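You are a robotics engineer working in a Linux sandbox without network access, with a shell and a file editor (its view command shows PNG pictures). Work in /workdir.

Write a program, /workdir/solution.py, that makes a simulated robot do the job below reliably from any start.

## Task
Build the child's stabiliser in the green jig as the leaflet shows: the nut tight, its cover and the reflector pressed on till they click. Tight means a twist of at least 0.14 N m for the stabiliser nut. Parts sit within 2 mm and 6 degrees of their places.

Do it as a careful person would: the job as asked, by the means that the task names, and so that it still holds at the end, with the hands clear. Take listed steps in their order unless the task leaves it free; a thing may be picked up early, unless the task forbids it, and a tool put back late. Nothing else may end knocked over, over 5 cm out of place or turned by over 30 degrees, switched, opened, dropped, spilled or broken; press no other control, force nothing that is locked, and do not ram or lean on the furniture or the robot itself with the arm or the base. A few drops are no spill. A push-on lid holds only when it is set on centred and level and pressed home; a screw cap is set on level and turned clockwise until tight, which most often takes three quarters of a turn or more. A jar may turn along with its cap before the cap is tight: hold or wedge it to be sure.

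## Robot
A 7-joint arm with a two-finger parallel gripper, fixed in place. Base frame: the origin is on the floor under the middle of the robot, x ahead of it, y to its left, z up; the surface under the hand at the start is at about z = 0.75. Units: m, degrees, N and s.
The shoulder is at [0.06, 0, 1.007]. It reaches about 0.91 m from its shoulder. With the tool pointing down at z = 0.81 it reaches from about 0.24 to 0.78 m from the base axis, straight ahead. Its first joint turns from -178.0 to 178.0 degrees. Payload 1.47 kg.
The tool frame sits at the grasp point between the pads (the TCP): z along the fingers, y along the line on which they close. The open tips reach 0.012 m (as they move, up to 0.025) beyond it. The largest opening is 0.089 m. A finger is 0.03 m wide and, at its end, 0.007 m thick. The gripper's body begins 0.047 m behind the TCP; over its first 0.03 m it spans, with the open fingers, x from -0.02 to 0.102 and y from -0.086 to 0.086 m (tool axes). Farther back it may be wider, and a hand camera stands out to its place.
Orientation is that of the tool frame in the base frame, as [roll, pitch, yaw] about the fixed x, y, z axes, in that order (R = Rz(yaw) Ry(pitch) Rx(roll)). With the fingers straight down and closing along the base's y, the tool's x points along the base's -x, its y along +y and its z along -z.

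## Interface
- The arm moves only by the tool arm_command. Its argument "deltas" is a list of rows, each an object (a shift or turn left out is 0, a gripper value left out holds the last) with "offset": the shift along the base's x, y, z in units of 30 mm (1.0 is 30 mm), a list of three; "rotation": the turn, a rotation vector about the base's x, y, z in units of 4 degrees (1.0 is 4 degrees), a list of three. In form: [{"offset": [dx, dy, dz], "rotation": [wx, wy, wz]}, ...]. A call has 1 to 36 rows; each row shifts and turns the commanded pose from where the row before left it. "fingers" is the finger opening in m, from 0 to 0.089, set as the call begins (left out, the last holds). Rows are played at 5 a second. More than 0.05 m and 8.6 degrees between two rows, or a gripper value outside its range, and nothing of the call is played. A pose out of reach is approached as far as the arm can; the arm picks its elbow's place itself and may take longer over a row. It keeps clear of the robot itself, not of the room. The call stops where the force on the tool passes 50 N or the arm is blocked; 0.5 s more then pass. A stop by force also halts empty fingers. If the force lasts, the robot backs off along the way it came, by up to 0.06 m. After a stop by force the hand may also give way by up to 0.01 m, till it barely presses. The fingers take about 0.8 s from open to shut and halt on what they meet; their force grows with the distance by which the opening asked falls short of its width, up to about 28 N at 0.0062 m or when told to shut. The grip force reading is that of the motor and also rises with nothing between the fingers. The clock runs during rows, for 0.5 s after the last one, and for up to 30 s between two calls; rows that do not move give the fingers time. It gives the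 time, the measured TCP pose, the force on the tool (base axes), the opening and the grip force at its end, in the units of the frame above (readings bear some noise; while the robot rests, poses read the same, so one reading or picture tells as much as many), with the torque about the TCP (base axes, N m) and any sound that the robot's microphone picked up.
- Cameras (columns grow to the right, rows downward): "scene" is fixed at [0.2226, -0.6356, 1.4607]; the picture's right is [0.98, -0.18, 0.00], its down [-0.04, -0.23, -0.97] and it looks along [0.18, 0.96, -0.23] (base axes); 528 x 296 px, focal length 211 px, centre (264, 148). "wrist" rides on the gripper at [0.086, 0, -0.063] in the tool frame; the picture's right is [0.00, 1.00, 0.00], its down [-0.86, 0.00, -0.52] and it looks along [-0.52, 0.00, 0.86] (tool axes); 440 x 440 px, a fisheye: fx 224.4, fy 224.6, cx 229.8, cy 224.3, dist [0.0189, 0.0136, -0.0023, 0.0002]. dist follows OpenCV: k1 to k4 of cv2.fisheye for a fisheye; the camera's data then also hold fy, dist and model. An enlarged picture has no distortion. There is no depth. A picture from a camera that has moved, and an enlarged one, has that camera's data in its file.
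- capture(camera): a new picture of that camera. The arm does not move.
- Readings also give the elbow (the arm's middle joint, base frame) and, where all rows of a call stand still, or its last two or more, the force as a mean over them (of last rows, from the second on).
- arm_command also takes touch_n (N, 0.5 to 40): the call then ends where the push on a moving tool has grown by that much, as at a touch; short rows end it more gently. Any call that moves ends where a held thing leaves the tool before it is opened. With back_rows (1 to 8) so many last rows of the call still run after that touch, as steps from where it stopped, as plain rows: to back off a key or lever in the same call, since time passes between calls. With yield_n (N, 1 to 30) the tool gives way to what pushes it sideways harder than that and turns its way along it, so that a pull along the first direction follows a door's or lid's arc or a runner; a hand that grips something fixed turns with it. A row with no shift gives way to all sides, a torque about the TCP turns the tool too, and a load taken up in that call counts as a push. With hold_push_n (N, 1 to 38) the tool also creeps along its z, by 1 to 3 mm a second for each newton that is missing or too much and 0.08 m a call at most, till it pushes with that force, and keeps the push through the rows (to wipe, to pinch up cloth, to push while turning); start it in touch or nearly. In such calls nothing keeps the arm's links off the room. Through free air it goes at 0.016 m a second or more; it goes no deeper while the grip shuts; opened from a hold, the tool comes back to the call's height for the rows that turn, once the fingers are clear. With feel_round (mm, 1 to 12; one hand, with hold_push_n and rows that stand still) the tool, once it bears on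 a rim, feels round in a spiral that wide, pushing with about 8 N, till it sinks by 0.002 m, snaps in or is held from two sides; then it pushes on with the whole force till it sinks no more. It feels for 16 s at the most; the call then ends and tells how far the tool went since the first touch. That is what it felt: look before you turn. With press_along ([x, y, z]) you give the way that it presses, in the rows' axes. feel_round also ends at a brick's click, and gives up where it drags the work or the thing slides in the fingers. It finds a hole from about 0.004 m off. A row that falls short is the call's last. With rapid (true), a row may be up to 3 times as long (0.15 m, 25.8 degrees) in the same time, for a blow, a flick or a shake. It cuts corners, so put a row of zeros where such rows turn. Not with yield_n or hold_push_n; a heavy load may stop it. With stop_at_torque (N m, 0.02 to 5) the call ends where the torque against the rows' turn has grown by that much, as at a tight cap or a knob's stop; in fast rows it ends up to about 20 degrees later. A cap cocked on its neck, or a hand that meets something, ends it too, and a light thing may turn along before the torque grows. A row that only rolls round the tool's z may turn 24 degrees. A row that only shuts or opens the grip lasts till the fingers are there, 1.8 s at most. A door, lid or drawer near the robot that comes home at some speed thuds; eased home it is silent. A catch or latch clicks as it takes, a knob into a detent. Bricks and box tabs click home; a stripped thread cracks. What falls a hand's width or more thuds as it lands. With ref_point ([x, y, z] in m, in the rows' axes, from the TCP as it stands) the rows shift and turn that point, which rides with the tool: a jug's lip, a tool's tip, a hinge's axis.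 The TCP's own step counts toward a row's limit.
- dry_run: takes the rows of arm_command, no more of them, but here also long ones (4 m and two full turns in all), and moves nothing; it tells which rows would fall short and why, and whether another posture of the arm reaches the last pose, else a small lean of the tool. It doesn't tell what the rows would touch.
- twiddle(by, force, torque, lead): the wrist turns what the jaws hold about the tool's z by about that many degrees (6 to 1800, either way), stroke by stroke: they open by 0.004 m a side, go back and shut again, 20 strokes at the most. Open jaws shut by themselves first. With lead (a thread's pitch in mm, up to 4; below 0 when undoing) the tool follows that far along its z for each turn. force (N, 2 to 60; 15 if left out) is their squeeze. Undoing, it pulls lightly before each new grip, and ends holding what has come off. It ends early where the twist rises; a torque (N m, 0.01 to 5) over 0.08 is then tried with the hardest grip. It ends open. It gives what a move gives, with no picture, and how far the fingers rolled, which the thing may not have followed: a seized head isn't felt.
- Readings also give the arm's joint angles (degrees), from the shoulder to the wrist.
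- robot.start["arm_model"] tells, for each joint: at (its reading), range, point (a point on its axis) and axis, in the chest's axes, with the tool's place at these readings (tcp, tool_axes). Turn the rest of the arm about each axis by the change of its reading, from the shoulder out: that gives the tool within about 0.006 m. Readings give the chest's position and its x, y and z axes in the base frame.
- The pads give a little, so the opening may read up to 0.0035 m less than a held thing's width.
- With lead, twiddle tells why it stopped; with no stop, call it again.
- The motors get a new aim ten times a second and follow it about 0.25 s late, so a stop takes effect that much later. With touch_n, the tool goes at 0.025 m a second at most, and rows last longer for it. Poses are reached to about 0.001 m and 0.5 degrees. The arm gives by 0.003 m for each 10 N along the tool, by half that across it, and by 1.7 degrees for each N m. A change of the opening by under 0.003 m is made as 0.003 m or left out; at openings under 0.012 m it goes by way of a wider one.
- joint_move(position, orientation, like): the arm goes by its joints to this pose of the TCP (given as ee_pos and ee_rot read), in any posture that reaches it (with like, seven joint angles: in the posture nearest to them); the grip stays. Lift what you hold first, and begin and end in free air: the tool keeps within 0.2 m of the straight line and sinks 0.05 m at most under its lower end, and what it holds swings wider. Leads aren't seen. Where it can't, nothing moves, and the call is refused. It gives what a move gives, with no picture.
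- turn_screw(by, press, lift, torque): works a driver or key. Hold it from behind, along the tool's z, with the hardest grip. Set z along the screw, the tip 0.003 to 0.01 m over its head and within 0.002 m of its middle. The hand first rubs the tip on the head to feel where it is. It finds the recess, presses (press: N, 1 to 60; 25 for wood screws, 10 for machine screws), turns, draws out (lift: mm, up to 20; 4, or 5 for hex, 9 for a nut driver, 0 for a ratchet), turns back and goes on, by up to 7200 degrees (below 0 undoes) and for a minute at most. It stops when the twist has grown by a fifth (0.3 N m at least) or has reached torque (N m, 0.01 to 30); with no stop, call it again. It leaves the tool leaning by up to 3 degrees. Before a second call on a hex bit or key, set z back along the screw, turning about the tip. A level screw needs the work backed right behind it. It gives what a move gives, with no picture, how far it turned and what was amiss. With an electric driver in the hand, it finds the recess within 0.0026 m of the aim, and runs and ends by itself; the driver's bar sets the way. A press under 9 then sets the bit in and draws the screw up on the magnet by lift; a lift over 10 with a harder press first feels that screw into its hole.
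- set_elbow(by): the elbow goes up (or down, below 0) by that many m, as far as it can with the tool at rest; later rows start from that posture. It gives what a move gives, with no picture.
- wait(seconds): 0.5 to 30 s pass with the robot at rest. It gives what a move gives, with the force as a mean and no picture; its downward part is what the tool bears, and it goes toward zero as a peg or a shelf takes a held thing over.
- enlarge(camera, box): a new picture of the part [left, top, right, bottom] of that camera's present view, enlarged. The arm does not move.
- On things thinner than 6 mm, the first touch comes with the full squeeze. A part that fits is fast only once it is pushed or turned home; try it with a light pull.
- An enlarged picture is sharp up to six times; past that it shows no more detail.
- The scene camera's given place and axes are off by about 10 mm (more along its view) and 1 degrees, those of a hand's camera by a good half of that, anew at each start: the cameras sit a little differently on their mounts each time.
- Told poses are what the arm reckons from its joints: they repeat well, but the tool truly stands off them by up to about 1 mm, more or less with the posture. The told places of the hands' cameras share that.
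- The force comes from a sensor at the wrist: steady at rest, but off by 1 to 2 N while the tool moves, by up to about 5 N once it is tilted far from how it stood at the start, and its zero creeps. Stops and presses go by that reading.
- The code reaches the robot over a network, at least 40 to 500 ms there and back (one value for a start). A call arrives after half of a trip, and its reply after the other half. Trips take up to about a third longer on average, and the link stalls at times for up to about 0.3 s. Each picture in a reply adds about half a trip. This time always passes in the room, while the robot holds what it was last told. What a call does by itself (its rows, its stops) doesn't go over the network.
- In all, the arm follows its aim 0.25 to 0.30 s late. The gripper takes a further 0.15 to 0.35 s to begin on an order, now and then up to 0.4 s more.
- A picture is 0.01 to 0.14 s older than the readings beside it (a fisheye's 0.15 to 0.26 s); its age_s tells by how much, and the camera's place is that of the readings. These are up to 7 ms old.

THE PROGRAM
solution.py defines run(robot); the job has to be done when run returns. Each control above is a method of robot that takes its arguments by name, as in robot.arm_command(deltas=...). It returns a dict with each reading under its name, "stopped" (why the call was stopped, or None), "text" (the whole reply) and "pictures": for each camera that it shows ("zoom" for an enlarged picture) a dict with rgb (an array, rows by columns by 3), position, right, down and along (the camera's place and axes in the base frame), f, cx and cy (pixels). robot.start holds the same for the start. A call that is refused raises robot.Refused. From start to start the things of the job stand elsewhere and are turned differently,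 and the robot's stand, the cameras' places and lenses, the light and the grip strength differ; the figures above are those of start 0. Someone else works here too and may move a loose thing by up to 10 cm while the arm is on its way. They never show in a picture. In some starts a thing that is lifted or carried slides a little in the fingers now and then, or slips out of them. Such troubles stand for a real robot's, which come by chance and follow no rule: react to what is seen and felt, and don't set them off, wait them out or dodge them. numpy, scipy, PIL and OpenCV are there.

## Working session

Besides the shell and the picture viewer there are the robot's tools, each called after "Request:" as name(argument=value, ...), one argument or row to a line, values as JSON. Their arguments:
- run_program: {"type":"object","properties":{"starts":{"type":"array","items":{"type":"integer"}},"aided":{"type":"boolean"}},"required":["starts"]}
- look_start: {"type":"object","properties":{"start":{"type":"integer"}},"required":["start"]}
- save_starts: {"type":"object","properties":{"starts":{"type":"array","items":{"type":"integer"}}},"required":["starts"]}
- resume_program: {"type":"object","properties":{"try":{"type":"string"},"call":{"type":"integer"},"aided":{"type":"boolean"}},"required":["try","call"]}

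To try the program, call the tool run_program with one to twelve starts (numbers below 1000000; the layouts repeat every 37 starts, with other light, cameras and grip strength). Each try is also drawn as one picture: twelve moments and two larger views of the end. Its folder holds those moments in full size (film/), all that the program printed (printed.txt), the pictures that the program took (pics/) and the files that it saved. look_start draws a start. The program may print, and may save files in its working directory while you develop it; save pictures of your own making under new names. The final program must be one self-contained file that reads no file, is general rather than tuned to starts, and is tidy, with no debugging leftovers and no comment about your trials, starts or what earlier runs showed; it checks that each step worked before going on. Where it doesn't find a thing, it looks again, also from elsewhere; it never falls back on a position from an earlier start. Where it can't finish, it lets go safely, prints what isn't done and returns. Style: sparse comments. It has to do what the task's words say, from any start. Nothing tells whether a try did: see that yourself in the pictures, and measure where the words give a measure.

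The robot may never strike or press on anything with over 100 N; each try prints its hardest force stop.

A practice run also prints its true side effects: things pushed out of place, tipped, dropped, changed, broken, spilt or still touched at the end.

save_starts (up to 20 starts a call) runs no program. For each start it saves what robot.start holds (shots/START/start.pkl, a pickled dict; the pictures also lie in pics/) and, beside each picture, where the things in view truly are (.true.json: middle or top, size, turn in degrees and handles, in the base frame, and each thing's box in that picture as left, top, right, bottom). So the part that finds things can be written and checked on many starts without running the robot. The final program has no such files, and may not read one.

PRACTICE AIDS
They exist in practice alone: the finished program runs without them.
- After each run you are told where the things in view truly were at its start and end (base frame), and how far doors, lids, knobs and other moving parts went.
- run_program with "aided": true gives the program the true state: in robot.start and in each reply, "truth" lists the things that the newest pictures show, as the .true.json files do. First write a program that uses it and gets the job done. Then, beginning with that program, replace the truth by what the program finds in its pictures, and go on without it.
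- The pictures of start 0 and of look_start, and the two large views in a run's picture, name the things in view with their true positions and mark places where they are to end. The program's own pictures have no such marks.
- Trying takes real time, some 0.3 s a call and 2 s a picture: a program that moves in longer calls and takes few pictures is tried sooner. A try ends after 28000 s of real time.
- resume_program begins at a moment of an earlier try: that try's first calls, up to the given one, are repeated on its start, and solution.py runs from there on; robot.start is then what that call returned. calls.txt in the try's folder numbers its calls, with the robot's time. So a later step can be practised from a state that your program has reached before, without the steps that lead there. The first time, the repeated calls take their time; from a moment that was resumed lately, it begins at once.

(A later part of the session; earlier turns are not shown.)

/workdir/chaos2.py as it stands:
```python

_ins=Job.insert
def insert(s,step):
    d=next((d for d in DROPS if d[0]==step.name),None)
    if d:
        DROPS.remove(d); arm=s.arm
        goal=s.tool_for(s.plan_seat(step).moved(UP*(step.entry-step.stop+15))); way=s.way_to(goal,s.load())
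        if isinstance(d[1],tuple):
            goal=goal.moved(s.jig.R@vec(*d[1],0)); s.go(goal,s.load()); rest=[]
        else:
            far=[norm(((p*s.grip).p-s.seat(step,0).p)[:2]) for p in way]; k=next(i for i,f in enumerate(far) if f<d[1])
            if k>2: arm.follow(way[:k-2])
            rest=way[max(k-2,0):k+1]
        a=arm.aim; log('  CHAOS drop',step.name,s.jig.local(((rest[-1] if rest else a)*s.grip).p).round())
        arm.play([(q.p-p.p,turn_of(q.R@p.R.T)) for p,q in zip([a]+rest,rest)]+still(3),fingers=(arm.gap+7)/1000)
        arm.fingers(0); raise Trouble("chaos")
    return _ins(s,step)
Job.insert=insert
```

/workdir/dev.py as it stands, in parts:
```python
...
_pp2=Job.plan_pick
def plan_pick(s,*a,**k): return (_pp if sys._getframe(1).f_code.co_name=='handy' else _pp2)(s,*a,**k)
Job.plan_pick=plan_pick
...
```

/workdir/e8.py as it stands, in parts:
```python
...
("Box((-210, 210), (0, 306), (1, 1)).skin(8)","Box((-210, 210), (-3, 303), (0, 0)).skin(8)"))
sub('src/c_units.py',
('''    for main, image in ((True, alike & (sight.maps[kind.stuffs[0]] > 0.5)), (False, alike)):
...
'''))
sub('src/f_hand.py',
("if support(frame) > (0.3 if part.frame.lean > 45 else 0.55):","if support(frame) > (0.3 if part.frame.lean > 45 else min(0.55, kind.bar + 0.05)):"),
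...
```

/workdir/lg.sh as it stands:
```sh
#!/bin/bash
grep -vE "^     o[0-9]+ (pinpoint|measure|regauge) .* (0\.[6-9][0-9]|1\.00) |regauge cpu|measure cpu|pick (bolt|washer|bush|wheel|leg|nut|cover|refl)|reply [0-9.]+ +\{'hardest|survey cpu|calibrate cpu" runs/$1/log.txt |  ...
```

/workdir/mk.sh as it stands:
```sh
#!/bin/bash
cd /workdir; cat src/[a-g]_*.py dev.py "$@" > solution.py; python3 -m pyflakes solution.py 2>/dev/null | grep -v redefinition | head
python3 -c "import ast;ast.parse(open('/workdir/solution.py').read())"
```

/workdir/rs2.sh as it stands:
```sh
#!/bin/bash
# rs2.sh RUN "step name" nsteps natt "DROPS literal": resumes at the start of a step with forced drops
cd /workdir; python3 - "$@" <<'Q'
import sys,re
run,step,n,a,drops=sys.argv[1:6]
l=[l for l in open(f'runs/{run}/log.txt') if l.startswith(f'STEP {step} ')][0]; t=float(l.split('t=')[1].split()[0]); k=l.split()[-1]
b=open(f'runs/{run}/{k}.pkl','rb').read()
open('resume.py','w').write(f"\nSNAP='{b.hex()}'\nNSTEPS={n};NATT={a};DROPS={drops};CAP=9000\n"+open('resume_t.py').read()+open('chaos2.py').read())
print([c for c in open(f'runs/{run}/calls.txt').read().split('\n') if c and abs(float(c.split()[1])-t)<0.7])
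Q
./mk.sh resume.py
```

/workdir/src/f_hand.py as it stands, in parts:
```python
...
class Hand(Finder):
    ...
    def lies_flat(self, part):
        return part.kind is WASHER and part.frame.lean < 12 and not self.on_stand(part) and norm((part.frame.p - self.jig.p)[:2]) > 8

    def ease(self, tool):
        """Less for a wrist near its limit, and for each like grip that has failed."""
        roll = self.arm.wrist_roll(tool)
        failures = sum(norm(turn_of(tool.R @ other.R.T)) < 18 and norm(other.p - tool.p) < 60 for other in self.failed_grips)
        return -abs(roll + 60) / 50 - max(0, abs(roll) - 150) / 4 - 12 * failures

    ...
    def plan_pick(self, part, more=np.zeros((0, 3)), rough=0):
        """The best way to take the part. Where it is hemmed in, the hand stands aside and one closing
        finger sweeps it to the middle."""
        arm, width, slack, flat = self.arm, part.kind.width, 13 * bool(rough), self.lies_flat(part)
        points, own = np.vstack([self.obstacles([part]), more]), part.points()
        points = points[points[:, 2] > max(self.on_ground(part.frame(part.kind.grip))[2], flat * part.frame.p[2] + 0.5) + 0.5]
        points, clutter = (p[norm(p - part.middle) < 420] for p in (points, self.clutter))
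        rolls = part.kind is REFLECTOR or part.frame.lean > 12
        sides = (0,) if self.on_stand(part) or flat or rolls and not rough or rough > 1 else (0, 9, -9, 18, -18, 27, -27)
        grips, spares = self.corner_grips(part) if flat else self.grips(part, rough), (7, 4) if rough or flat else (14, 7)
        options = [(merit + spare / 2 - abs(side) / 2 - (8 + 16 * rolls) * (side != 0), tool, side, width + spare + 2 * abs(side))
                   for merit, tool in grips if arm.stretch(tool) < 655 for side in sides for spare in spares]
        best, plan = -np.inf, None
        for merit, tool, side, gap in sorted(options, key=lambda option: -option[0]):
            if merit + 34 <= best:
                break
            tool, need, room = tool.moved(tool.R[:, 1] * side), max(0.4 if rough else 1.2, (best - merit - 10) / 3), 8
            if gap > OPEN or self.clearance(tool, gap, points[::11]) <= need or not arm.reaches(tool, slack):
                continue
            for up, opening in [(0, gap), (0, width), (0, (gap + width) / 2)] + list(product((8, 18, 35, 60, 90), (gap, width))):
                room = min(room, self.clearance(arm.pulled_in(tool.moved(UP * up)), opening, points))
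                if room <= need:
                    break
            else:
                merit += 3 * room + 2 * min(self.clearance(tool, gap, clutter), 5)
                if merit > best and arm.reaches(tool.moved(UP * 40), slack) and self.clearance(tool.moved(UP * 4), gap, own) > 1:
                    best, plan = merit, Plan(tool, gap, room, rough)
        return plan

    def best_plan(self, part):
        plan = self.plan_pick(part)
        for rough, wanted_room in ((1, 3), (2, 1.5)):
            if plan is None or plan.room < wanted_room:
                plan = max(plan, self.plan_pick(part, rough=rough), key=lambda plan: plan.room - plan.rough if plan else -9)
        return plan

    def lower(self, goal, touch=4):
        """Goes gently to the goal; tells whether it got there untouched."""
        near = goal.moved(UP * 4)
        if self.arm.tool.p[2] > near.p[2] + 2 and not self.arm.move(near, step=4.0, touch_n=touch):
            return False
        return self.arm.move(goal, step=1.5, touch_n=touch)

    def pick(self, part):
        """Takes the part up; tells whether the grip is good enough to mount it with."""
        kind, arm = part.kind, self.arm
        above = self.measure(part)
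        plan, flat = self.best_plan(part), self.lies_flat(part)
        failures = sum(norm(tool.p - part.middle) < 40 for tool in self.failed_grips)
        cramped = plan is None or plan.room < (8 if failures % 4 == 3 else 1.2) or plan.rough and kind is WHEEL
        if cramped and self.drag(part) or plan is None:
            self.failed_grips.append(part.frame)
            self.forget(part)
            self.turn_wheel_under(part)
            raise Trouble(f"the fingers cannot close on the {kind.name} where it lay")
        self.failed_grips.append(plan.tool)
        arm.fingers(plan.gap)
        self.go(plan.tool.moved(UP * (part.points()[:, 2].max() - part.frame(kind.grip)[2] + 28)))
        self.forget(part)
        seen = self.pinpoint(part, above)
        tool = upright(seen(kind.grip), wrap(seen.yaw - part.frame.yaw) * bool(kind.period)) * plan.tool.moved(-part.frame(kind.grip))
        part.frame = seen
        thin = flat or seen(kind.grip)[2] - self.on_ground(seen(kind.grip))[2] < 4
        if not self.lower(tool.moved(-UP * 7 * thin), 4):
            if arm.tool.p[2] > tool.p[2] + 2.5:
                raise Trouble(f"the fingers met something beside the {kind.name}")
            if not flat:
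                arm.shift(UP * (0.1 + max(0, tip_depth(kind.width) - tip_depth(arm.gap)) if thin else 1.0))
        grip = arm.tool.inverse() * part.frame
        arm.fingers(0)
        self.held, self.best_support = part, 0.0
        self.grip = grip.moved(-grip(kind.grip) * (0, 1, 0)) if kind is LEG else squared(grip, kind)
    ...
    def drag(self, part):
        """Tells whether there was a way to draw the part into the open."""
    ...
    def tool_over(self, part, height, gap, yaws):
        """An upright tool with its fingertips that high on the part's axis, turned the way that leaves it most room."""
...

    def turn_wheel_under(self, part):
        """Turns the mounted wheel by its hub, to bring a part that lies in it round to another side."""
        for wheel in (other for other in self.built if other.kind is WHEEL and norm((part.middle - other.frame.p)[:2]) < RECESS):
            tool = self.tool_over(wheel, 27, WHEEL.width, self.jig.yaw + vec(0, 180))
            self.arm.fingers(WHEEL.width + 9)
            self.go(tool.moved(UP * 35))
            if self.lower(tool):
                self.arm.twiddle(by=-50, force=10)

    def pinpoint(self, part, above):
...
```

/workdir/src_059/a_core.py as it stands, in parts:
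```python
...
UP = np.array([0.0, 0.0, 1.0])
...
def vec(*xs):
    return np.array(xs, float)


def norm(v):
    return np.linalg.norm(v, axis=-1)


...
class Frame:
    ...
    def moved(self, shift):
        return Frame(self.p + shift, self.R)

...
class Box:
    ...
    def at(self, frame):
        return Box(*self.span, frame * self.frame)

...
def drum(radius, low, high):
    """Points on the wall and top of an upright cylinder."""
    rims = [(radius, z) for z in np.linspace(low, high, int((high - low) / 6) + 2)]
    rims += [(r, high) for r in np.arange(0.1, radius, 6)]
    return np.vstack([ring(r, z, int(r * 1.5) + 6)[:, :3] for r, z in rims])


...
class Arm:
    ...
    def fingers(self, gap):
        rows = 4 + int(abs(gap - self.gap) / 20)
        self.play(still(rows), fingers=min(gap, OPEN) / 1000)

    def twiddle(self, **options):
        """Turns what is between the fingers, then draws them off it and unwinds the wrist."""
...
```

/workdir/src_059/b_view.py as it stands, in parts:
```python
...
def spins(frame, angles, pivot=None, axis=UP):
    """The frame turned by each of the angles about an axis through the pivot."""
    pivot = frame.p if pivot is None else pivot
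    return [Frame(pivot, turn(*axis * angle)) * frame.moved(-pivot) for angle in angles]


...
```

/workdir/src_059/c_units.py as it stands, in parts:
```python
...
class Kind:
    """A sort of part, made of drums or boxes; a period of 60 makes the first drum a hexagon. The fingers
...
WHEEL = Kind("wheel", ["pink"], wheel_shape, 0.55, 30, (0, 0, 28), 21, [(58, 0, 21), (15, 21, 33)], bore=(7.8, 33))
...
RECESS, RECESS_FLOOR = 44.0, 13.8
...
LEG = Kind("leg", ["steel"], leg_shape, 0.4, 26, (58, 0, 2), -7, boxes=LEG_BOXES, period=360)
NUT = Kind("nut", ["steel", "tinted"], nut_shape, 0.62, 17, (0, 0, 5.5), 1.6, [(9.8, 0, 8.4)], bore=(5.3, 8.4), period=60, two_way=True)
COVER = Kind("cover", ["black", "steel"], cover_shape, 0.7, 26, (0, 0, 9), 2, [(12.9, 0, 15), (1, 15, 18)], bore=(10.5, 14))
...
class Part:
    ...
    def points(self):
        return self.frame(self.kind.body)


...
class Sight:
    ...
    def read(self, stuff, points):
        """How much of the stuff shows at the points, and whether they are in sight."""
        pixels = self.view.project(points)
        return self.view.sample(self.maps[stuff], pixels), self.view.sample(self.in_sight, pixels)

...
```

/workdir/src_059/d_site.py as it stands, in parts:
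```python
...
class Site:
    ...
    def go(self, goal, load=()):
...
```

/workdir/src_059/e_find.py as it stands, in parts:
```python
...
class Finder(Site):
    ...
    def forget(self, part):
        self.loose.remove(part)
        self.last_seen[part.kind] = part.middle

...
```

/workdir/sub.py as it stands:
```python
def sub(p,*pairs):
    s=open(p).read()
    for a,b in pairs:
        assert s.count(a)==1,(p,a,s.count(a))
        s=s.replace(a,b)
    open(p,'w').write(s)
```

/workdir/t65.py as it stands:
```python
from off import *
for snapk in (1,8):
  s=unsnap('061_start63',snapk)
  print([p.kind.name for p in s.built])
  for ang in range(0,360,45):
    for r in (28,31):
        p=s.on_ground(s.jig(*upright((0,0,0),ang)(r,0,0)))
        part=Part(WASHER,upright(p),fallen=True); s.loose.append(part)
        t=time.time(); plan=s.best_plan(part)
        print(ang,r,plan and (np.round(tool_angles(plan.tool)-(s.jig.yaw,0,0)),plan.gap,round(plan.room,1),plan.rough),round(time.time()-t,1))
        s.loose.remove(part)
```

```bash
cd /workdir && r=$(ls runs | tail -1); echo $r; ./lg.sh $r 140 | grep -vE "POSTURE|support|best_of (leg|washer) 0.[6-9]"
```

```text
062_start63
STEP second washer t=335.5 s1
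 plan_pick cpu 0.2 washer angles [90. 0. 0.] gap 39 room 7.7 pad [0. -0. 20.4]
 CHAOS drop second washer [-20. -20. 92.]
 o006 find_on_axis washer 0.24 [0.1 0.3 58.9] lean 0 moved [0.7 0.3 -0.8]
 o007 check_assembly washer 0.28 [3.2 -0.4 59.9] lean 23 moved [0.8 -0. -0.6]
[389s] seek washer
 o008 find_pose washer 0.70 [-19.7 -21.7 34.5] lean 2 moved [0.2 -0.1 -0.2]
 o009 LOCATE washer guess [-24.8 -18.4 34.7] 0.70 [-19.7 -21.8 35.7] true-est [-0.7 0. 0.9] tilt 0 est 2
 plan_pick cpu 0.5 washer None
 plan_pick cpu 0.4 washer angles [0. 50. 0.] gap 29 room 0.7 ROUGH pad [-15. -0. 22.8]
 plan_pick cpu 0.4 washer angles [0. 50. 0.] gap 29 room 0.7 ROUGH ROUGH pad [-15. -0. 22.8]
[440s] drag washer
 plan_drag cpu 2.6 (array([-150., 30., -40.]), array([-20.5, 14.3, 0.]))
 push feel tip [-22.6 -28. 41.] F [-2.3 -1.6 6.3] gap 0.0
 reply 486.3 {'fingers rolled': -50.0, 'strokes': 1} 
 TROUBLE in pick the fingers cannot close on the washer where it lay s2
 o011 find_on_axis washer 0.21 [0.2 0.2 56.] lean 0 moved [0.2 0.1 1.2]
 o012 check_assembly washer 0.27 [4. 1.4 58.8] lean 25 moved [0.8 0.3 0.2]
[505s] seek washer
 o013 find_pose washer 0.59 [-16.4 -25.7 34.6] lean 2 moved [-0.1 -0.2 0.]
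 o014 LOCATE washer guess [-21.5 -26.3 34.7] 0.61 [-16.5 -25.5 35.8] true-est [-1.3 -0.1 0.8] tilt 0 est 0
 plan_pick cpu 0.5 washer None
 plan_pick cpu 0.5 washer angles [10. 40. 0.] gap 29 room 0.5 ROUGH pad [-14.2 -0. 23.9]
 plan_pick cpu 0.6 washer angles [10. 40. 0.] gap 29 room 0.5 ROUGH ROUGH pad [-14.2 -0. 23.9]
[560s] drag washer
 plan_drag cpu 11.1 None
 push 4 tip [-11.5 -17.2 38.6] F [-0.8 0.4 1.1] gap 29.2
 TROUBLE in pick the washer is not in the fingers s3
[598s] seek washer
 o018 find_pose washer 0.67 [-16.5 -25.7 34.7] lean 3 moved [0.4 0.3 0.3]
 o019 LOCATE washer guess [-17.1 -21.9 34.7] 0.67 [-16.5 -25.8 35.9] true-est [-0.1 1.1 0.7] tilt 0 est 3
 plan_pick cpu 0.6 washer None
 plan_pick cpu 0.7 washer angles [10. 40. 0.] gap 29 room 0.7 ROUGH pad [-14.3 0. 23.8]
 plan_pick cpu 0.7 washer angles [10. 40. 0.] gap 29 room 0.7 ROUGH ROUGH pad [-14.3 0. 23.8]
[649s] drag washer
 plan_drag cpu 0.9 (array([90., -20., 40.]), array([20.5, -14.3, 0.]))
 push feel tip [-2.6 -34.8 36.9] F [-6.6 0.1 5.7] gap 0.0
 reply 692.5 {'fingers rolled': -50.0, 'strokes': 1} 
 TROUBLE in pick the fingers cannot close on the washer where it lay s4
[698s] seek washer
 o021 find_pose washer 0.67 [24.6 -18.8 34.6] lean 3 moved [-0.1 0.1 -0.]
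 o022 LOCATE washer guess [37.8 -14.1 34.7] 0.67 [24.6 -18.8 35.8] true-est [-1.2 0.3 0.8] tilt 0 est 3
 plan_pick cpu 0.6 washer None
 plan_pick cpu 0.8 washer None
 plan_pick cpu 0.9 washer None
[748s] drag washer
 plan_drag cpu 5.8 None
 reply 773.7 {'fingers rolled': -50.0, 'strokes': 1} 
 TROUBLE in pick the fingers cannot close on the washer where it lay s5
[779s] seek washer
 o024 find_pose washer 0.63 [30.1 6.4 34.6] lean 0 moved [0.1 -0. -0.1]
 o025 LOCATE washer guess [32.8 5. 34.7] 0.63 [30.1 6.4 35.8] true-est [-0.8 0.4 0.8] tilt 0 est 0
 plan_pick cpu 0.9 washer None
 plan_pick cpu 0.8 washer None
 plan_pick cpu 0.8 washer None
[829s] drag washer
 plan_drag cpu 11.5 None
 reply 861.2 {'fingers rolled': -50.0, 'strokes': 1} 
 TROUBLE in pick the fingers cannot close on the washer where it lay s6
[866s] seek washer
 o027 find_pose washer 0.62 [14.6 26.5 34.3] lean 1 moved [0.2 0.1 -0.3]
 o028 LOCATE washer guess [4.8 27.1 34.7] 0.62 [14.6 26.5 35.5] true-est [-1.1 1.2 1.1] tilt 0 est 1
 plan_pick cpu 0.6 washer None
 plan_pick cpu 0.6 washer None
 plan_pick cpu 0.7 washer None
[921s] drag washer
 plan_drag cpu 12.1 None
 reply 954.7 {'fingers rolled': -50.0, 'strokes': 1} 
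 TROUBLE in pick the fingers cannot close on the washer where it lay s7
[960s] seek washer
 o030 find_pose washer 0.65 [-11.2 28.1 34.2] lean 3 moved [-0. -0.1 -0.3]
 o031 LOCATE washer guess [-19.2 34.5 34.7] 0.65 [-11.1 28.1 35.4] true-est [-1. 0.9 1.2] tilt 0 est 3
 plan_pick cpu 0.7 washer None
 plan_pick cpu 0.8 washer None
 plan_pick cpu 0.8 washer None
[1012s] drag washer
 plan_drag cpu 1.1 (array([90., 30., -40.]), array([-22.7, -10.6, 0.]))
 push feel tip [-27.8 31.3 38.6] F [5.8 3.9 7.2] gap 0.0
 reply 1045.0 {'OOR': 'row 1'} [17. 46. 20. 85. 30. 77. -81.]
 ELBOW [0.354, -0.0291, 1.04] [0.2891, 0.089, 1.1749] [-16. 82. 78. 84. -31. 77. -44.] [17. 46. 20. 85. 30. 77. -81.] dt 2.7 moved [-0.2 -0.
 push 4 tip [0.9 -1. 55.3] F [-0.8 -0.3 0.6] gap 39.2
 TROUBLE in pick the fingers cannot close on the washer where it lay s8
[1055s] seek washer
 o033 find_pose washer 0.38 [-36.2 6.7 41.3] lean 24 moved [-0.4 -0.1 1.1]
 o034 LOCATE washer guess [-29.6 7. 34.7] 0.38 [-36.4 6.2 42.4] true-est [1.3 -2.6 -8.8] tilt 20 est 24
 o035 LOCATE washer guess [-11.4 28.1 34.7] 0.00 [17.4 29.4 54.] true-est [-53.2 19.1 -20.4] tilt 20 est 85
 o036 LOCATE washer guess [-89.3 -127.2 0.] 0.00
 o037 LOCATE washer guess [-27. -31.5 34.7] 0.24 [-32.8 6. 35.3] true-est [-1.2 0.1 -1.7] tilt 20 est 0
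 o038 find_pose washer 0.35 [-11.9 -5.9 61.8] lean 39 moved [-0.3 -0.4 0.3]
 o039 LOCATE washer guess [10.6 -21. 34.7] 0.38 [-10.9 -6.3 63.2] true-est [-7.9 24.3 -29.5] tilt 20 est 37
 o040 LOCATE washer guess [323.7 38. 0.] 0.00
 o041 LOCATE washer guess [160.5 23.2 8.] 0.00 [164.9 7.8 49.1] true-est [85.9 -167.2 -27.5] tilt 0 est 87
 o042 LOCATE washer guess [160. -24.5 8.] 0.06 [159.1 -21.4 9.3] true-est [110.6 -150.7 12.3] tilt 0 est 12
 o043 best_of washer 0.50 [-32.9 6.9 41.] lean 24 moved [-0.1 -0.2 0.2]
 plan_pick cpu 0.0 washer None
 plan_pick cpu 6.9 washer angles [125. 20. 0.] gap 32 room 0.6 ROUGH pad [-0. -0. 22.8]
 plan_pick cpu 3.7 washer angles [95. 30. -10.] gap 32 room 0.6 ROUGH ROUGH pad [-14. 0. 21.5]
[1414s] drag washer
 plan_drag cpu 0.2 (array([15., -10., 0.]), array([25.8, -36.8, 0.]))
 push feel tip [-25.8 -28.6 36.7] F [-3.2 1. 6.2] gap 0.0
 push 4 tip [-0.1 1.8 69.] F [0.8 0.5 1.] gap 38.9
 TROUBLE in pick the fingers cannot close on the washer where it lay s9
[1457s] seek washer
 o044 find_pose washer 0.67 [-18.8 -74.2 17.3] lean 11 moved [-0.6 0. 0.1]
 o045 LOCATE washer guess [-20.9 -79.9 0.] 0.67 [-18.9 -74.4 18.5] true-est [-1.1 0.8 0.1] tilt 12 est 11
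 plan_pick cpu 0.8 washer angles [-160. 10. 0.] gap 32 room 8.0 pad [-11.3 0. 24.3]
 push 4 tip [-24.4 -84.5 24.6] F [0.1 -0.2 0.4] gap 32.6
 TROUBLE in pick the fingers met something beside the washer s10
[1535s] seek washer
 o049 find_pose washer 0.62 [-19. -74.5 17.] lean 11 moved [0.5 -0. -0.5]
 o050 LOCATE washer guess [-20.7 -72.3 0.] 0.62 [-19.1 -74.7 18.2] true-est [-0.7 -0.1 0.4] tilt 12 est 11
 o051 best_of washer 0.59 [-19.2 -74.5 16.7] lean 11 moved [-0.1 -0.2 0.2]
 plan_pick cpu 0.9 washer angles [-175. 0. 0.] gap 32 room 7.9 pad [-11.5 -0.1 23.6]
 push 4 tip [-26.9 -83.6 23.8] F [0.2 0. 0.8] gap 31.8
 TROUBLE in pick the fingers met something beside the washer s11
[1601s] seek washer
 o054 find_pose washer 0.56 [-18.9 -74.1 17.5] lean 19 moved [0.1 -0.1 -0.2]
 o055 LOCATE washer guess [-17.7 -72.6 0.] 0.56 [-19. -74.4 18.7] true-est [-0.9 0.7 -0.1] tilt 12 est 19
 o056 LOCATE washer guess [-28.2 11.2 34.7] 0.08 [-30.5 -8.7 47.4] true-est [-39.4 -53.8 -28.8] tilt 12 est 88
 o057 LOCATE washer guess [39.2 2.1 34.7] 0.28 [27.8 -3.3 48.4] true-est [-84.4 -16.5 -29.8] tilt 12 est 85
 o058 LOCATE washer guess [-28. -24.6 34.7] 0.00 [-15.4 -30.1 90.6] true-est [-2.9 -16. -80.] tilt 11 est 63
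 o059 LOCATE washer guess [15.6 -14.5 34.7] 0.06 [17.4 -10.1 52.7] true-est [-72.2 -19. -34.1] tilt 12 est 86
 o060 LOCATE washer guess [324.4 34.9 0.] 0.00
 o061 LOCATE washer guess [160.4 -22.9 8.] 0.00 [164.6 -17.7 15.] true-est [104.1 -149.5 6.6] tilt 0 est 77
 reply 1893.6 {'OOR': 'row 1'} [-11. 43. 26. 83. 8. 73. -125.]
 ELBOW [0.3121, -0.1069, 1.125] [0.2949, -0.02, 1.1889] [-33. 62. 65. 82. -27. 78. -104.] [-11. 43. 26. 83. 8. 73. -125.] dt 13.1 moved [-0.
 o062 LOCATE washer guess [160.5 22.9 8.] 0.04 [157.5 25.7 14.1] true-est [78.5 -185.1 7.5] tilt 0 est 68
 o063 LOCATE washer guess [-517.3 14.5 0.] 0.00
 plan_pick cpu 0.1 washer angles [24. 0. 0.] gap 39 room 8.0 pad [12. 0. 21.2]
 o065 pinpoint washer 0.35 [-19.1 -74.5 18.2] lean 19 moved [0.8 -0.1 -0.8]
 o067 pinpoint washer 0.47 [-18.8 -74. 18.5] lean 14 moved [-0.2 0.2 0.5]
 o068 pinpoint washer 0.37 [-17.7 -61.1 17.4] lean 19 moved [-0. 0. 0.]
 push 4 tip [-24. -85.9 24.7] F [-0.1 0. 0.7] gap 38.9
 TROUBLE in pick the fingers met something beside the washer s12
[2002s] seek washer
 o072 find_pose washer 0.65 [-19.1 -74.3 17.4] lean 12 moved [0.2 -0.2 -0.1]
 o073 LOCATE washer guess [-14.6 -79.5 0.] 0.65 [-19.2 -74.5 18.6] true-est [-0.7 0.6 -0.] tilt 12 est 12
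 o074 LOCATE washer guess [-29.3 -24. 34.7] 0.08 [-27.2 -6.7 46.8] true-est [-11.1 -41. -36.2] tilt 11 est 85
 o075 LOCATE washer guess [-35.8 23.5 34.7] 0.07 [-27.6 -6.9 47.8] true-est [-42.7 -53.1 -29.2] tilt 12 est 87
 o076 LOCATE washer guess [28.6 -11.6 34.7] 0.29 [21.7 -15.6 53.1] true-est [-71.3 -12. -34.5] tilt 12 est 83
 o077 LOCATE washer guess [-26.5 3.9 34.7] 0.31 [-20.6 9.2 42.4] true-est [-59. -59.5 -23.8] tilt 12 est 90
 o078 LOCATE washer guess [51.6 -11.5 41.9] 0.07 [28.7 -16.7 52.8] true-est [-75.5 -6.3 -34.2] tilt 12 est 77
 plan_pick cpu 0.1 washer angles [19. 0. 0.] gap 39 room 8.0 pad [9. -0. 21.6]
 o080 pinpoint washer 0.46 [-18.5 -74.2 17.6] lean 12 moved [0.7 -0. -0.4]
 o082 pinpoint washer 0.45 [-18.5 -74.1 17.9] lean 12 moved [-0. 0. 0.3]
 o083 pinpoint washer 0.32 [-19.5 -60.7 17.2] lean 12 moved [0. -0.2 -0.]
 push 4 tip [-22.1 -81.7 24.3] F [-0.4 -0.1 0.7] gap 39.2
 TROUBLE in pick the fingers met something beside the washer s13
[2380s] seek washer
 o087 find_pose washer 0.63 [-19.3 -74.7 17.5] lean 12 moved [0.2 0.3 -0.3]
 o088 LOCATE washer guess [-16.7 -74.5 0.] 0.63 [-19.4 -74.9 18.7] true-est [-0.3 0.9 -0.1] tilt 12 est 12
 o089 LOCATE washer guess [-26.1 6.8 34.7] 0.31 [-20.7 -4.4 53.1] true-est [-49.3 -50. -34.5] tilt 12 est 83
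 o090 LOCATE washer guess [41.8 -4.6 34.7] 0.08 [13.3 -7.3 51.7] true-est [-71.3 -23.8 -33.1] tilt 12 est 84
 o091 LOCATE washer guess [-18.8 -23.5 34.7] 0.38 [-7.4 -25.8 94.2] true-est [-43.5 -25.4 -75.6] tilt 12 est 64
 o092 LOCATE washer guess [15.4 -10.6 34.7] 0.00
 plan_pick cpu 0.1 washer angles [20. 0. 0.] gap 39 room 8.0 pad [9. -0. 21.6]
 o094 pinpoint washer 0.42 [-18.7 -74.1 17.7] lean 12 moved [0.4 -0.2 -0.4]
 o096 pinpoint washer 0.43 [-18.7 -74.1 17.6] lean 11 moved [-0. 0.1 0.]
 o097 pinpoint washer 0.33 [-19.5 -61. 17.2] lean 12 moved [-0.1 0.1 0.]
 TROUBLE in pick the washer is no longer where it was s14
END 0 bolt[-8.2, -47.0, 33.6] bush[-7.5, -46.3, 27.6] wheel[-8.2, -47.0, 27.6] washer[-20.2, -74.6, 18.6] leg[278.8, 29.5, 40.6] washer[343.
```

```bash
cd /workdir && python3 - <<'E'
from sub import sub
sub('src/f_hand.py',
('''    def ease(self, tool):''','''    def wheel_under(self, part):
        """The mounted wheel if the part lies on it. Until the nut is on, it tips under a light push."""
        return next((other for other in self.built if other.kind is WHEEL and 15 < norm((part.middle - other.frame.p)[:2]) < 56
                     and RECESS_FLOOR - 4 < part.points()[:, 2].min() - other.frame.p[2] < 25), None)

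    def ease(self, tool):'''),
('''            tool, need, room = tool.moved(tool.R[:, 1] * side), max(0.4 if rough else 1.2, (best - merit - 10) / 3), 8
''','''            tool, need, room = tool.moved(tool.R[:, 1] * side), max((1.2, 0.4, 0.4 - flat)[rough], (best - merit - 10) / 3), 8
'''),
('''        plan, flat = self.best_plan(part), self.lies_flat(part)
''','''        plan, flat, wheel = self.best_plan(part), self.lies_flat(part), self.wheel_under(part)
'''),
('''        if cramped and self.drag(part) or plan is None:
            self.failed_grips.append(part.frame)
            self.forget(part)
            self.turn_wheel_under(part)
            raise''','''        if plan is None and wheel:
            self.turn_wheel(wheel, part)
        if cramped and not wheel and self.drag(part) or plan is None:
            self.failed_grips.append(part.frame)
            self.forget(part)
            raise'''),
('''        if not self.lower(tool.moved(-UP * 7 * thin), 4):''','''        if not self.lower(tool.moved(-UP * (0.8 if wheel else 7) * thin), 4):'''),
('''    def turn_wheel_under(self, part):
        """Turns the mounted wheel by its hub, to bring a part that lies in it round to another side."""
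        for wheel in (other for other in self.built if other.kind is WHEEL and norm((part.middle - other.frame.p)[:2]) < RECESS):
            tool = self.tool_over(wheel, 27, WHEEL.width, self.jig.yaw + vec(0, 180))
            self.arm.fingers(WHEEL.width + 9)
            self.go(tool.moved(UP * 35))
            if self.lower(tool):
                self.arm.twiddle(by=-50, force=10)
''','''    def turn_wheel(self, wheel, part):
        """Turns the mounted wheel by its hub, to bring the part that lies on it round to where it is best got at."""
        tool, start, options = self.tool_over(wheel, 27, WHEEL.width, self.jig.yaw + vec(0, 180)), part.frame, []
        for angle in (60, 30, -30, -60, 90, -90, 120, -120, 150, -150, 180):
            part.frame = spins(start, (angle,), wheel.frame.p)[0]
            plan = self.plan_pick(part, rough=2 * self.lies_flat(part))
            options.append((plan.room - abs(angle) / 200 if plan else -9, angle, part.frame))
        _, angle, end = max(options, key=lambda option: option[0])
        part.frame = start
        self.arm.fingers(WHEEL.width + 9)
        self.go(tool.moved(UP * 35))
        if self.lower(tool):
            self.arm.twiddle(by=-angle, force=10)
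            part.frame = end
'''),
)
sub('src/c_units.py',
('''NUT = Kind(''','''LEG.body = np.vstack([LEG.body[LEG.body[:, 0] > 0], drum(13, 0, 4)])
NUT = Kind('''))
s=open('rs2.sh').read().replace('CAP=9000','CAP={t}+900'); open('rs2.sh','w').write(s)
E
grep -n "def spins" -A6 src/b_view.py; grep -n "LEG.body\|kind.body\[::" src/*.py | cut -c1-140; python3 t65.py
```

```text
109:def spins(frame, angles, pivot=None, axis=UP):
110-    """The frame turned by each of the angles about an axis through the pivot."""
111-    pivot = frame.p if pivot is None else pivot
112-    return [Frame(pivot, turn(*axis * angle)) * frame.moved(-pivot) for angle in angles]
113-
114-
115-def grid_of(reach, step, a=(1, 0, 0), b=(0, 1, 0)):
src/c_units.py:105:LEG.body = np.vstack([LEG.body[LEG.body[:, 0] > 0], drum(13, 0, 4)])
src/c_units.py:261:    bodies = np.round((kind.body[::len(kind.body) // 60 + 1] - centre) @ turns.transpose(0, 2, 1) / step).astype(int) @ s
src/c_units.py:283:        fills = np.mean([shade(point + shifts) for frame in frames[::9] for point in frame(kind.body[::len(kind.body) // 
['bolt', 'washer', 'bush', 'wheel']
0 28 (array([ 0., 40.,  0.]), 32, np.float64(1.5), 0) 2.0
0 31 (array([ 0., 50.,  0.]), 32, np.float64(0.5), 1) 1.8
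45 28 (array([45., 40.,  0.]), 32, np.float64(1.5), 0) 1.0
45 31 (array([45., 50.,  0.]), 32, np.float64(0.5), 1) 1.5
90 28 None 1.4
90 31 None 1.3
135 28 (array([135.,  40.,   0.]), 29, np.float64(1.6), 0) 0.9
135 31 (array([-45.,  40.,   0.]), 32, np.float64(0.5), 1) 1.8
180 28 (array([ 0., 50.,  0.]), 29, np.float64(1.8), 0) 0.9
180 31 (array([180.,  50.,   0.]), 29, np.float64(0.5), 1) 1.5
225 28 (array([225.,  40.,   0.]), 29, np.float64(1.5), 0) 0.9
225 31 (array([45., 40.,  0.]), 29, np.float64(0.5), 1) 1.4
270 28 (array([-100.,   40.,    0.]), 32, np.float64(-0.6), 2) 1.3
270 31 None 1.9
315 28 (array([-45.,  40.,   0.]), 32, np.float64(1.2), 0) 1.4
315 31 (array([135.,  40.,   0.]), 32, np.float64(0.4), 1) 1.5
['bolt', 'washer', 'bush', 'wheel', 'washer', 'leg']
0 28 (array([ 0., 50.,  0.]), 32, np.float64(-0.6), 2) 3.9
0 31 (array([ 0., 55.,  0.]), 32, np.float64(-0.6), 2) 4.7
45 28 None 4.3
45 31 None 2.0
90 28 None 3.0
90 31 None 3.1
135 28 (array([135.,  40.,   0.]), 32, np.float64(-0.5), 2) 3.4
135 31 (array([-45.,  40.,   0.]), 32, np.float64(0.5), 1) 3.0
180 28 (array([ 0., 50.,  0.]), 32, np.float64(1.3), 0) 3.3
180 31 (array([ 0., 50.,  0.]), 29, np.float64(0.5), 1) 2.3
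225 28 (array([45., 55.,  0.]), 32, np.float64(0.7), 1) 3.7
225 31 (array([45., 40.,  0.]), 29, np.float64(0.5), 1) 2.7
270 28 None 3.4
270 31 None 3.6
315 28 None 2.1
315 31 None 1.9
```

```bash
cd /workdir && python3 - <<'E'
from sub import sub
sub('src/f_hand.py',
('''        if plan is None and wheel:
            self.turn_wheel(wheel, part)
        if cramped and not wheel and self.drag(part) or plan is None:
''','''        if cramped and (self.turn_wheel(wheel, part, plan) if wheel else self.drag(part)) or plan is None:
'''),
('''    def turn_wheel(self, wheel, part):
        """Turns the mounted wheel by its hub, to bring the part that lies on it round to where it is best got at."""
        tool, start, options = self.tool_over(wheel, 27, WHEEL.width, self.jig.yaw + vec(0, 180)), part.frame, []
''','''    def turn_wheel(self, wheel, part, plan):
        """Turns the mounted wheel by its hub, if that brings the part on it to where the hand has more room."""
        start, options = part.frame, [(plan.room + 0.5 if plan else -10, 0, part.frame)]
'''),
('''        part.frame = start
        self.arm.fingers(WHEEL.width + 9)
        self.go(tool.moved(UP * 35))
        if self.lower(tool):
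            self.arm.twiddle(by=-angle, force=10)
            part.frame = end
''','''        part.frame = start
        if angle:
            tool = self.tool_over(wheel, 27, WHEEL.width, self.jig.yaw + vec(0, 180))
            self.arm.fingers(WHEEL.width + 9)
            self.go(tool.moved(UP * 35))
            if self.lower(tool):
                self.arm.twiddle(by=-angle, force=10)
                part.frame = end
        return angle != 0
'''))
E
./rs2.sh 052_start63 "second washer" 3 8 "[('second washer',(-20,-20)),('third washer',(-28,8))]"
```

```text
['139 332.9 s wait']
```

Request:
resume_program(
  try="052_start63",
  call=139,
  aided=true,
)

```text
start 63: the program ran to its end; ended at 1251 s after 278 calls; force stops 0; side effects: none; picture: runs/063_start63/film.png
truly, at the start (base frame, m): stabiliser axle bolt middle [0.416, 0.289, 0.782], turned -111.0 degrees; stabiliser washer middle [0.581, 0.177, 0.771], turned -55.0 degrees; brass wheel bush middle [0.503, 0.367, 0.767], turned -71.0 degrees; pink stabiliser wheel middle [0.236, 0.626, 0.766], turned 40.0 degrees; stabiliser washer middle [0.607, 0.14, 0.771], turned -55.0 degrees; white stabiliser leg middle [0.643, 0.205, 0.79], turned -45.0 degrees; stabiliser washer middle [0.633, 0.103, 0.771], turned -55.0 degrees; stabiliser nut middle [0.427, 0.654, 0.754], turned -3.0 degrees; black nut cover middle [0.264, 0.521, 0.759], turned 51.0 degrees; round orange reflector middle [0.468, 0.217, 0.757], turned 2.0 degrees; stabiliser leaflet middle [0.592, 0.464, 0.883], turned -45.0 degrees
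truly, at the end (base frame, m): stabiliser axle bolt middle [0.425, 0.382, 0.794], turned -45.0 degrees; pink stabiliser wheel middle [0.424, 0.381, 0.788], turned 23.0 degrees; white stabiliser leg middle [0.478, 0.327, 0.828], turned -45.0 degrees; stabiliser washer middle [0.41, 0.406, 0.786], turned 11.0 degrees; black nut cover middle [0.264, 0.521, 0.759], turned 51.0 degrees; round orange reflector middle [0.468, 0.217, 0.757], turned 2.0 degrees; washer peg board middle [0.607, 0.14, 0.762], turned -55.0 degrees; stabiliser leaflet middle [0.592, 0.464, 0.883], turned -45.0 degrees; leg rest middle [0.639, 0.209, 0.778], turned -45.0 degrees; reflector rest middle [0.743, 0.219, 0.756], turned -45.0 degrees
second washer: chaos
second washer: the washer is not in the fingers
second washer: the fingers cannot close on the washer where it lay
second washer: the washer is not in the fingers
second washer: the washer is not in the fingers
second washer: the washer is not in the fingers
second washer: the move ended early
third washer: chaos
lost dev time cap
```

```bash
cd /workdir && r=$(ls runs | tail -1); echo $r; ./lg.sh $r 140 | grep -vE "POSTURE|support|best_of (leg|washer) 0.[6-9]|washer None|find_pose"
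```

```text
063_start63
STEP second washer t=335.5 s1
 plan_pick cpu 0.3 washer angles [90. 0. 0.] gap 39 room 7.8 pad [0. -0. 20.4]
 CHAOS drop second washer [-20. -20. 92.]
 o006 find_on_axis washer 0.22 [0. 0.1 58.8] lean 0 moved [0.7 0.1 -1.1]
 o007 check_assembly washer 0.29 [3.4 -0.9 58.8] lean 23 moved [-0.1 -0.2 0.1]
[390s] seek washer
 o009 LOCATE washer guess [-25.4 -17.4 34.7] 0.66 [-19.8 -20.3 36.2] true-est [-0.7 -0.1 0.4] tilt 0 est 1
 plan_pick cpu 0.5 washer angles [0. 55. 0.] gap 32 room 0.5 ROUGH pad [-15. -0. 22.7]
 plan_pick cpu 0.5 washer angles [0. 60. 0.] gap 29 room 0.1 ROUGH ROUGH pad [-14.9 -0. 22.5]
 plan_pick cpu 0.7 washer angles [-120. 40. 0.] gap 32 room 0.9 ROUGH ROUGH pad [-14.2 0. 23.9]
 plan_pick cpu 0.5 washer angles [-150. 40. 0.] gap 32 room 0.9 ROUGH ROUGH pad [-14.2 0. 23.9]
 plan_pick cpu 0.4 washer angles [-30. 60. 0.] gap 29 room 0.2 ROUGH ROUGH pad [-14.9 -0. 22.5]
 plan_pick cpu 0.5 washer angles [-60. 60. 0.] gap 29 room 0.3 ROUGH ROUGH pad [-14.9 -0. 22.5]
 plan_pick cpu 0.4 washer angles [90. 60. 0.] gap 29 room 0.0 ROUGH ROUGH pad [-14.9 -0. 22.5]
 plan_pick cpu 0.4 washer angles [90. 50. 0.] gap 32 room 0.4 ROUGH ROUGH pad [-15. 0. 22.9]
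 plan_pick cpu 0.5 washer angles [-60. 50. 0.] gap 32 room -0.1 ROUGH ROUGH pad [-15. 0. 22.9]
 plan_pick cpu 0.6 washer angles [-30. 50. 0.] gap 32 room -0.2 ROUGH ROUGH pad [-15. 0. 22.9]
 plan_pick cpu 0.5 washer angles [0. 50. 0.] gap 32 room 0.4 ROUGH ROUGH pad [-15. 0. 22.9]
 TROUBLE in pick the washer is not in the fingers s2
 o013 find_on_axis washer 0.24 [-0.9 0.6 57.6] lean 0 moved [0.1 -0.6 -0.4]
 o014 check_assembly washer 0.29 [-0.9 2.5 59.] lean 33 moved [0.3 -0.3 0.]
[493s] seek washer
 o016 LOCATE washer guess [-9.1 -29.5 34.7] 0.67 [-1.9 -30.3 36.] true-est [-1.3 0.7 0.6] tilt 0 est 1
 plan_pick cpu 0.7 washer angles [-145. 40. 0.] gap 29 room -0.5 ROUGH ROUGH pad [-14.2 -0. 23.9]
 plan_pick cpu 0.5 washer angles [100. 55. 0.] gap 32 room -0.5 ROUGH ROUGH pad [-14.9 0. 22.7]
 plan_pick cpu 0.6 washer angles [-105. 40. 0.] gap 29 room -0.3 ROUGH ROUGH pad [-14.2 -0. 23.9]
 plan_pick cpu 0.6 washer angles [10. 40. 0.] gap 32 room 0.3 ROUGH ROUGH pad [-14.1 0. 23.9]
 plan_pick cpu 0.5 washer angles [160. 55. 0.] gap 32 room -0.3 ROUGH ROUGH pad [-15. -0. 22.6]
 plan_pick cpu 0.5 washer angles [-50. 50. 0.] gap 29 room 0.6 ROUGH ROUGH pad [-15. -0. 22.9]
 plan_pick cpu 0.5 washer angles [-50. 55. 0.] gap 32 room -0.4 ROUGH ROUGH pad [-14.9 0. 22.7]
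 plan_pick cpu 0.5 washer angles [-20. 55. 0.] gap 32 room -0.5 ROUGH ROUGH pad [-15. -0. 22.6]
 plan_pick cpu 0.6 washer angles [100. 50. 0.] gap 32 room 0.3 ROUGH ROUGH pad [-15. -0. 22.9]
 plan_pick cpu 0.7 washer angles [10. 40. 0.] gap 32 room -0.2 ROUGH ROUGH pad [-14.2 -0. 23.9]
 reply 581.5 {'fingers rolled': 30.0, 'strokes': 1} 
 TROUBLE in pick the fingers cannot close on the washer where it lay s3
[586s] seek washer
 o019 LOCATE washer guess [-10.8 -22.4 34.7] 0.71 [-17.8 -25. 36.] true-est [0.2 0.6 0.6] tilt 0 est 4
 o020 best_of washer 0.57 [-17.8 -24.7 34.5] lean 4 moved [-0.2 0.1 0.3]
 plan_pick cpu 0.6 washer angles [10. 40. 0.] gap 32 room 0.1 ROUGH ROUGH pad [-14.3 -0. 23.8]
 plan_pick cpu 0.6 washer angles [-110. 40. 0.] gap 32 room -0.5 ROUGH ROUGH pad [-14. 0. 24.]
 plan_pick cpu 0.6 washer angles [-145. 40. 0.] gap 32 room -0.4 ROUGH ROUGH pad [-14. 0. 24.]
 plan_pick cpu 0.6 washer angles [-20. 55. 0.] gap 29 room -0.1 ROUGH ROUGH pad [-15.1 -0. 22.5]
 plan_pick cpu 0.6 washer angles [-50. 55. 0.] gap 29 room -0.1 ROUGH ROUGH pad [-15.1 -0. 22.5]
 plan_pick cpu 0.5 washer angles [100. 55. 0.] gap 29 room -0.4 ROUGH ROUGH pad [-15.1 -0. 22.5]
 plan_pick cpu 0.5 washer angles [100. 50. 0.] gap 32 room -0.0 ROUGH ROUGH pad [-14.9 0. 23.]
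 plan_pick cpu 0.6 washer angles [-50. 50. 0.] gap 32 room -0.1 ROUGH ROUGH pad [-14.9 0. 23.]
 plan_pick cpu 0.5 washer angles [-20. 50. 0.] gap 32 room 0.0 ROUGH ROUGH pad [-14.9 0. 23.]
 plan_pick cpu 0.7 washer angles [5. 40. 0.] gap 32 room -0.3 ROUGH ROUGH pad [-14. 0. 24.]
 reply 660.0 stopped in row 3: the held thing left the tool; the commanded pose is now the measured one {} 
 TROUBLE in pick the washer is not in the fingers s4
[667s] seek washer
 o024 LOCATE washer guess [-12.8 -23.8 34.7] 0.63 [-12.1 -27.2 35.4] true-est [-0.3 0.2 1.2] tilt 0 est 2
 plan_pick cpu 0.7 washer angles [-160. 40. 0.] gap 29 room 0.6 ROUGH pad [-14.1 0. 24.]
 plan_pick cpu 0.8 washer angles [-160. 40. 0.] gap 32 room 0.1 ROUGH ROUGH pad [-14.1 0. 24.]
 plan_pick cpu 0.9 washer angles [-100. 40. 0.] gap 32 room 0.1 ROUGH ROUGH pad [-14.1 0. 24.]
 plan_pick cpu 0.7 washer angles [-120. 40. 0.] gap 29 room -0.6 ROUGH ROUGH pad [-14.1 0.1 23.9]
 plan_pick cpu 0.6 washer angles [170. 50. 0.] gap 32 room -0.0 ROUGH ROUGH pad [-14.9 0. 23.]
 plan_pick cpu 0.6 washer angles [-40. 55. 0.] gap 29 room 0.2 ROUGH ROUGH pad [-15. -0. 22.6]
 plan_pick cpu 0.7 washer angles [-70. 50. 0.] gap 32 room -0.3 ROUGH ROUGH pad [-14.9 0. 23.]
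 plan_pick cpu 0.7 washer angles [-70. 55. 0.] gap 29 room 0.3 ROUGH ROUGH pad [-15. -0. 22.6]
 plan_pick cpu 0.7 washer angles [-40. 50. 0.] gap 32 room 0.3 ROUGH ROUGH pad [-14.9 0. 23.]
 plan_pick cpu 0.6 washer angles [85. 40. 0.] gap 29 room 0.2 ROUGH ROUGH pad [-14.1 0. 23.9]
 plan_pick cpu 0.6 washer angles [-10. 50. 0.] gap 32 room 0.1 ROUGH ROUGH pad [-14.9 0. 23.]
 plan_pick cpu 0.7 washer angles [10. 40. 0.] gap 29 room -0.6 ROUGH ROUGH pad [-14.1 0. 24.]
 TROUBLE in pick the washer is not in the fingers s5
[754s] seek washer
 o029 LOCATE washer guess [-10. -33.5 34.7] 0.68 [-11.9 -27. 35.9] true-est [-0.5 0.2 0.8] tilt 0 est 1
 plan_pick cpu 0.9 washer angles [-160. 40. 0.] gap 32 room 0.1 ROUGH ROUGH pad [-14.2 0. 23.9]
 plan_pick cpu 0.8 washer angles [90. 50. 0.] gap 29 room -0.2 ROUGH ROUGH pad [-15. -0. 22.9]
 plan_pick cpu 0.9 washer angles [-120. 40. 0.] gap 29 room -0.5 ROUGH ROUGH pad [-14.2 0. 23.9]
 plan_pick cpu 0.8 washer angles [170. 50. 0.] gap 32 room -0.5 ROUGH ROUGH pad [-15. 0. 22.9]
 plan_pick cpu 0.8 washer angles [-40. 55. 0.] gap 29 room 0.3 ROUGH ROUGH pad [-15. -0. 22.7]
 plan_pick cpu 0.8 washer angles [-70. 50. 0.] gap 32 room -0.1 ROUGH ROUGH pad [-15. 0. 22.9]
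 plan_pick cpu 0.6 washer angles [-70. 60. 0.] gap 29 room -0.6 ROUGH ROUGH pad [-14.9 -0. 22.5]
 plan_pick cpu 0.6 washer angles [-40. 50. 0.] gap 32 room 0.5 ROUGH ROUGH pad [-15. 0. 22.9]
 plan_pick cpu 0.6 washer angles [85. 40. 0.] gap 29 room 0.3 ROUGH ROUGH pad [-14.2 0. 23.9]
 plan_pick cpu 0.6 washer angles [-10. 50. 0.] gap 32 room -0.2 ROUGH ROUGH pad [-15. 0. 22.9]
 TROUBLE in pick the washer is not in the fingers s6
[838s] seek washer
 o034 LOCATE washer guess [-24.4 -26.8 34.7] 0.61 [-16.5 -24.1 35.5] true-est [-1.4 0.9 1.1] tilt 0 est 2
 o036 LOCATE washer guess [7.2 -26.4 34.7] 0.64 [-16.8 -24.4 35.9] true-est [-1. 0.9 0.8] tilt 0 est 3
 o037 LOCATE washer guess [35. -0. 34.7] 0.00
 o038 LOCATE washer guess [160.6 -22.8 8.] 0.00 [165.3 -18. 13.3] true-est [103.9 -148.8 8.3] tilt 0 est 74
 o039 LOCATE washer guess [13.2 53.9 41.9] 0.00
 plan_pick cpu 0.7 washer angles [5. 50. 0.] gap 29 room 0.6 ROUGH pad [-15. 0.1 22.8]
 plan_pick cpu 0.7 washer angles [0. 55. 0.] gap 29 room -0.6 ROUGH ROUGH pad [-15. 0.1 22.6]
 plan_pick cpu 0.8 washer angles [-110. 40. 0.] gap 32 room 0.3 ROUGH ROUGH pad [-14.1 -0. 24.]
 plan_pick cpu 0.7 washer angles [-150. 40. 0.] gap 29 room -0.3 ROUGH ROUGH pad [-14.1 -0.1 24.]
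 plan_pick cpu 0.5 washer angles [-20. 60. 0.] gap 29 room -0.4 ROUGH ROUGH pad [-14.9 0. 22.4]
 plan_pick cpu 0.6 washer angles [-50. 60. 0.] gap 29 room -0.3 ROUGH ROUGH pad [-14.9 0. 22.4]
 plan_pick cpu 0.6 washer angles [100. 55. 0.] gap 29 room 0.3 ROUGH ROUGH pad [-15. 0. 22.6]
 plan_pick cpu 0.7 washer angles [100. 50. 0.] gap 32 room -0.2 ROUGH ROUGH pad [-14.9 -0. 23.]
 plan_pick cpu 0.6 washer angles [-50. 50. 0.] gap 32 room 0.3 ROUGH ROUGH pad [-14.9 -0. 23.]
 plan_pick cpu 0.7 washer angles [-20. 50. 0.] gap 32 room -0.4 ROUGH ROUGH pad [-14.9 -0. 23.]
 plan_pick cpu 0.9 washer angles [10. 40. 0.] gap 32 room 0.5 ROUGH ROUGH pad [-14.1 -0. 24.]
[1098s] insert second washer
 reply 1112.8 {'OOR': 'row 1'} [160. -19. -121. 129. 46. 32. -107.]
 ELBOW [0.2927, -0.1511, 1.1139] [0.19, 0.0, 1.275] [136. -67. -97. 129. -49. 33. -40.] [160. -19. -121. 129. 46. 32. -107.] dt 2.5 moved [-
 reply 1113.7 stopped in row 1: the held thing left the tool; the commanded pose is now the measured one {} 
 TROUBLE in insert the move ended early s7
 o044 find_on_axis washer 0.68 [0.5 0. 55.5] lean 0 moved [0.2 -0.1 0.2]
STEP leg t=1141.9 s8
 plan_pick cpu 0.2 leg angles [135. 0. 0.] gap 40 room 4.8 pad [0. -0. 15.9]
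[1170s] insert leg
 push 4 foot [0.6 0. 58.6] F [-0.1 0.1 0.3] gap 25.9
 o052 find_on_axis leg 0.72 [0.2 -0.2 60.] lean 1 moved [0.5 -0.2 -2.3]
STEP third washer t=1196.2 s9
 plan_pick cpu 0.3 washer angles [70. 0. 0.] gap 39 room 7.8 pad [0. -0. 20.4]
 CHAOS drop third washer [-28. 8. 92.]
 push 3 foot [-27.4 7.7 65.3] F [0.1 0.4 0.7] gap 0.0
END 0 bolt[-0.5, 0.4, 44.6] bush[-0.5, -1.0, 38.6] wheel[-0.5, -1.0, 38.6] washer[-0.5, -1.0, 56.6] leg[75.9, -1.0, 78.6] washer[-28.0, 6.7,
```

```bash
cd /workdir && python3 - <<'E'
from sub import sub
sub('dev.py',("co_name=='handy'","co_name in ('handy','turn_wheel')"))
E
./rs2.sh 052_start63 "nut" 3 8 "[('nut',(-25,10)),('cover',(0,-28)),('reflector',(-20,-28))]"; sed -i 's/CAP=\([0-9.]*\)+900/CAP=\1+1300/' solution.py; grep -n "CAP=" solution.py | cut -c1-200 | tail -1
```

```text
['205 479.2 s wait']
2179:NSTEPS=3;NATT=8;DROPS=[('nut',(-25,10)),('cover',(0,-28)),('reflector',(-20,-28))];CAP=479.2+1300
```

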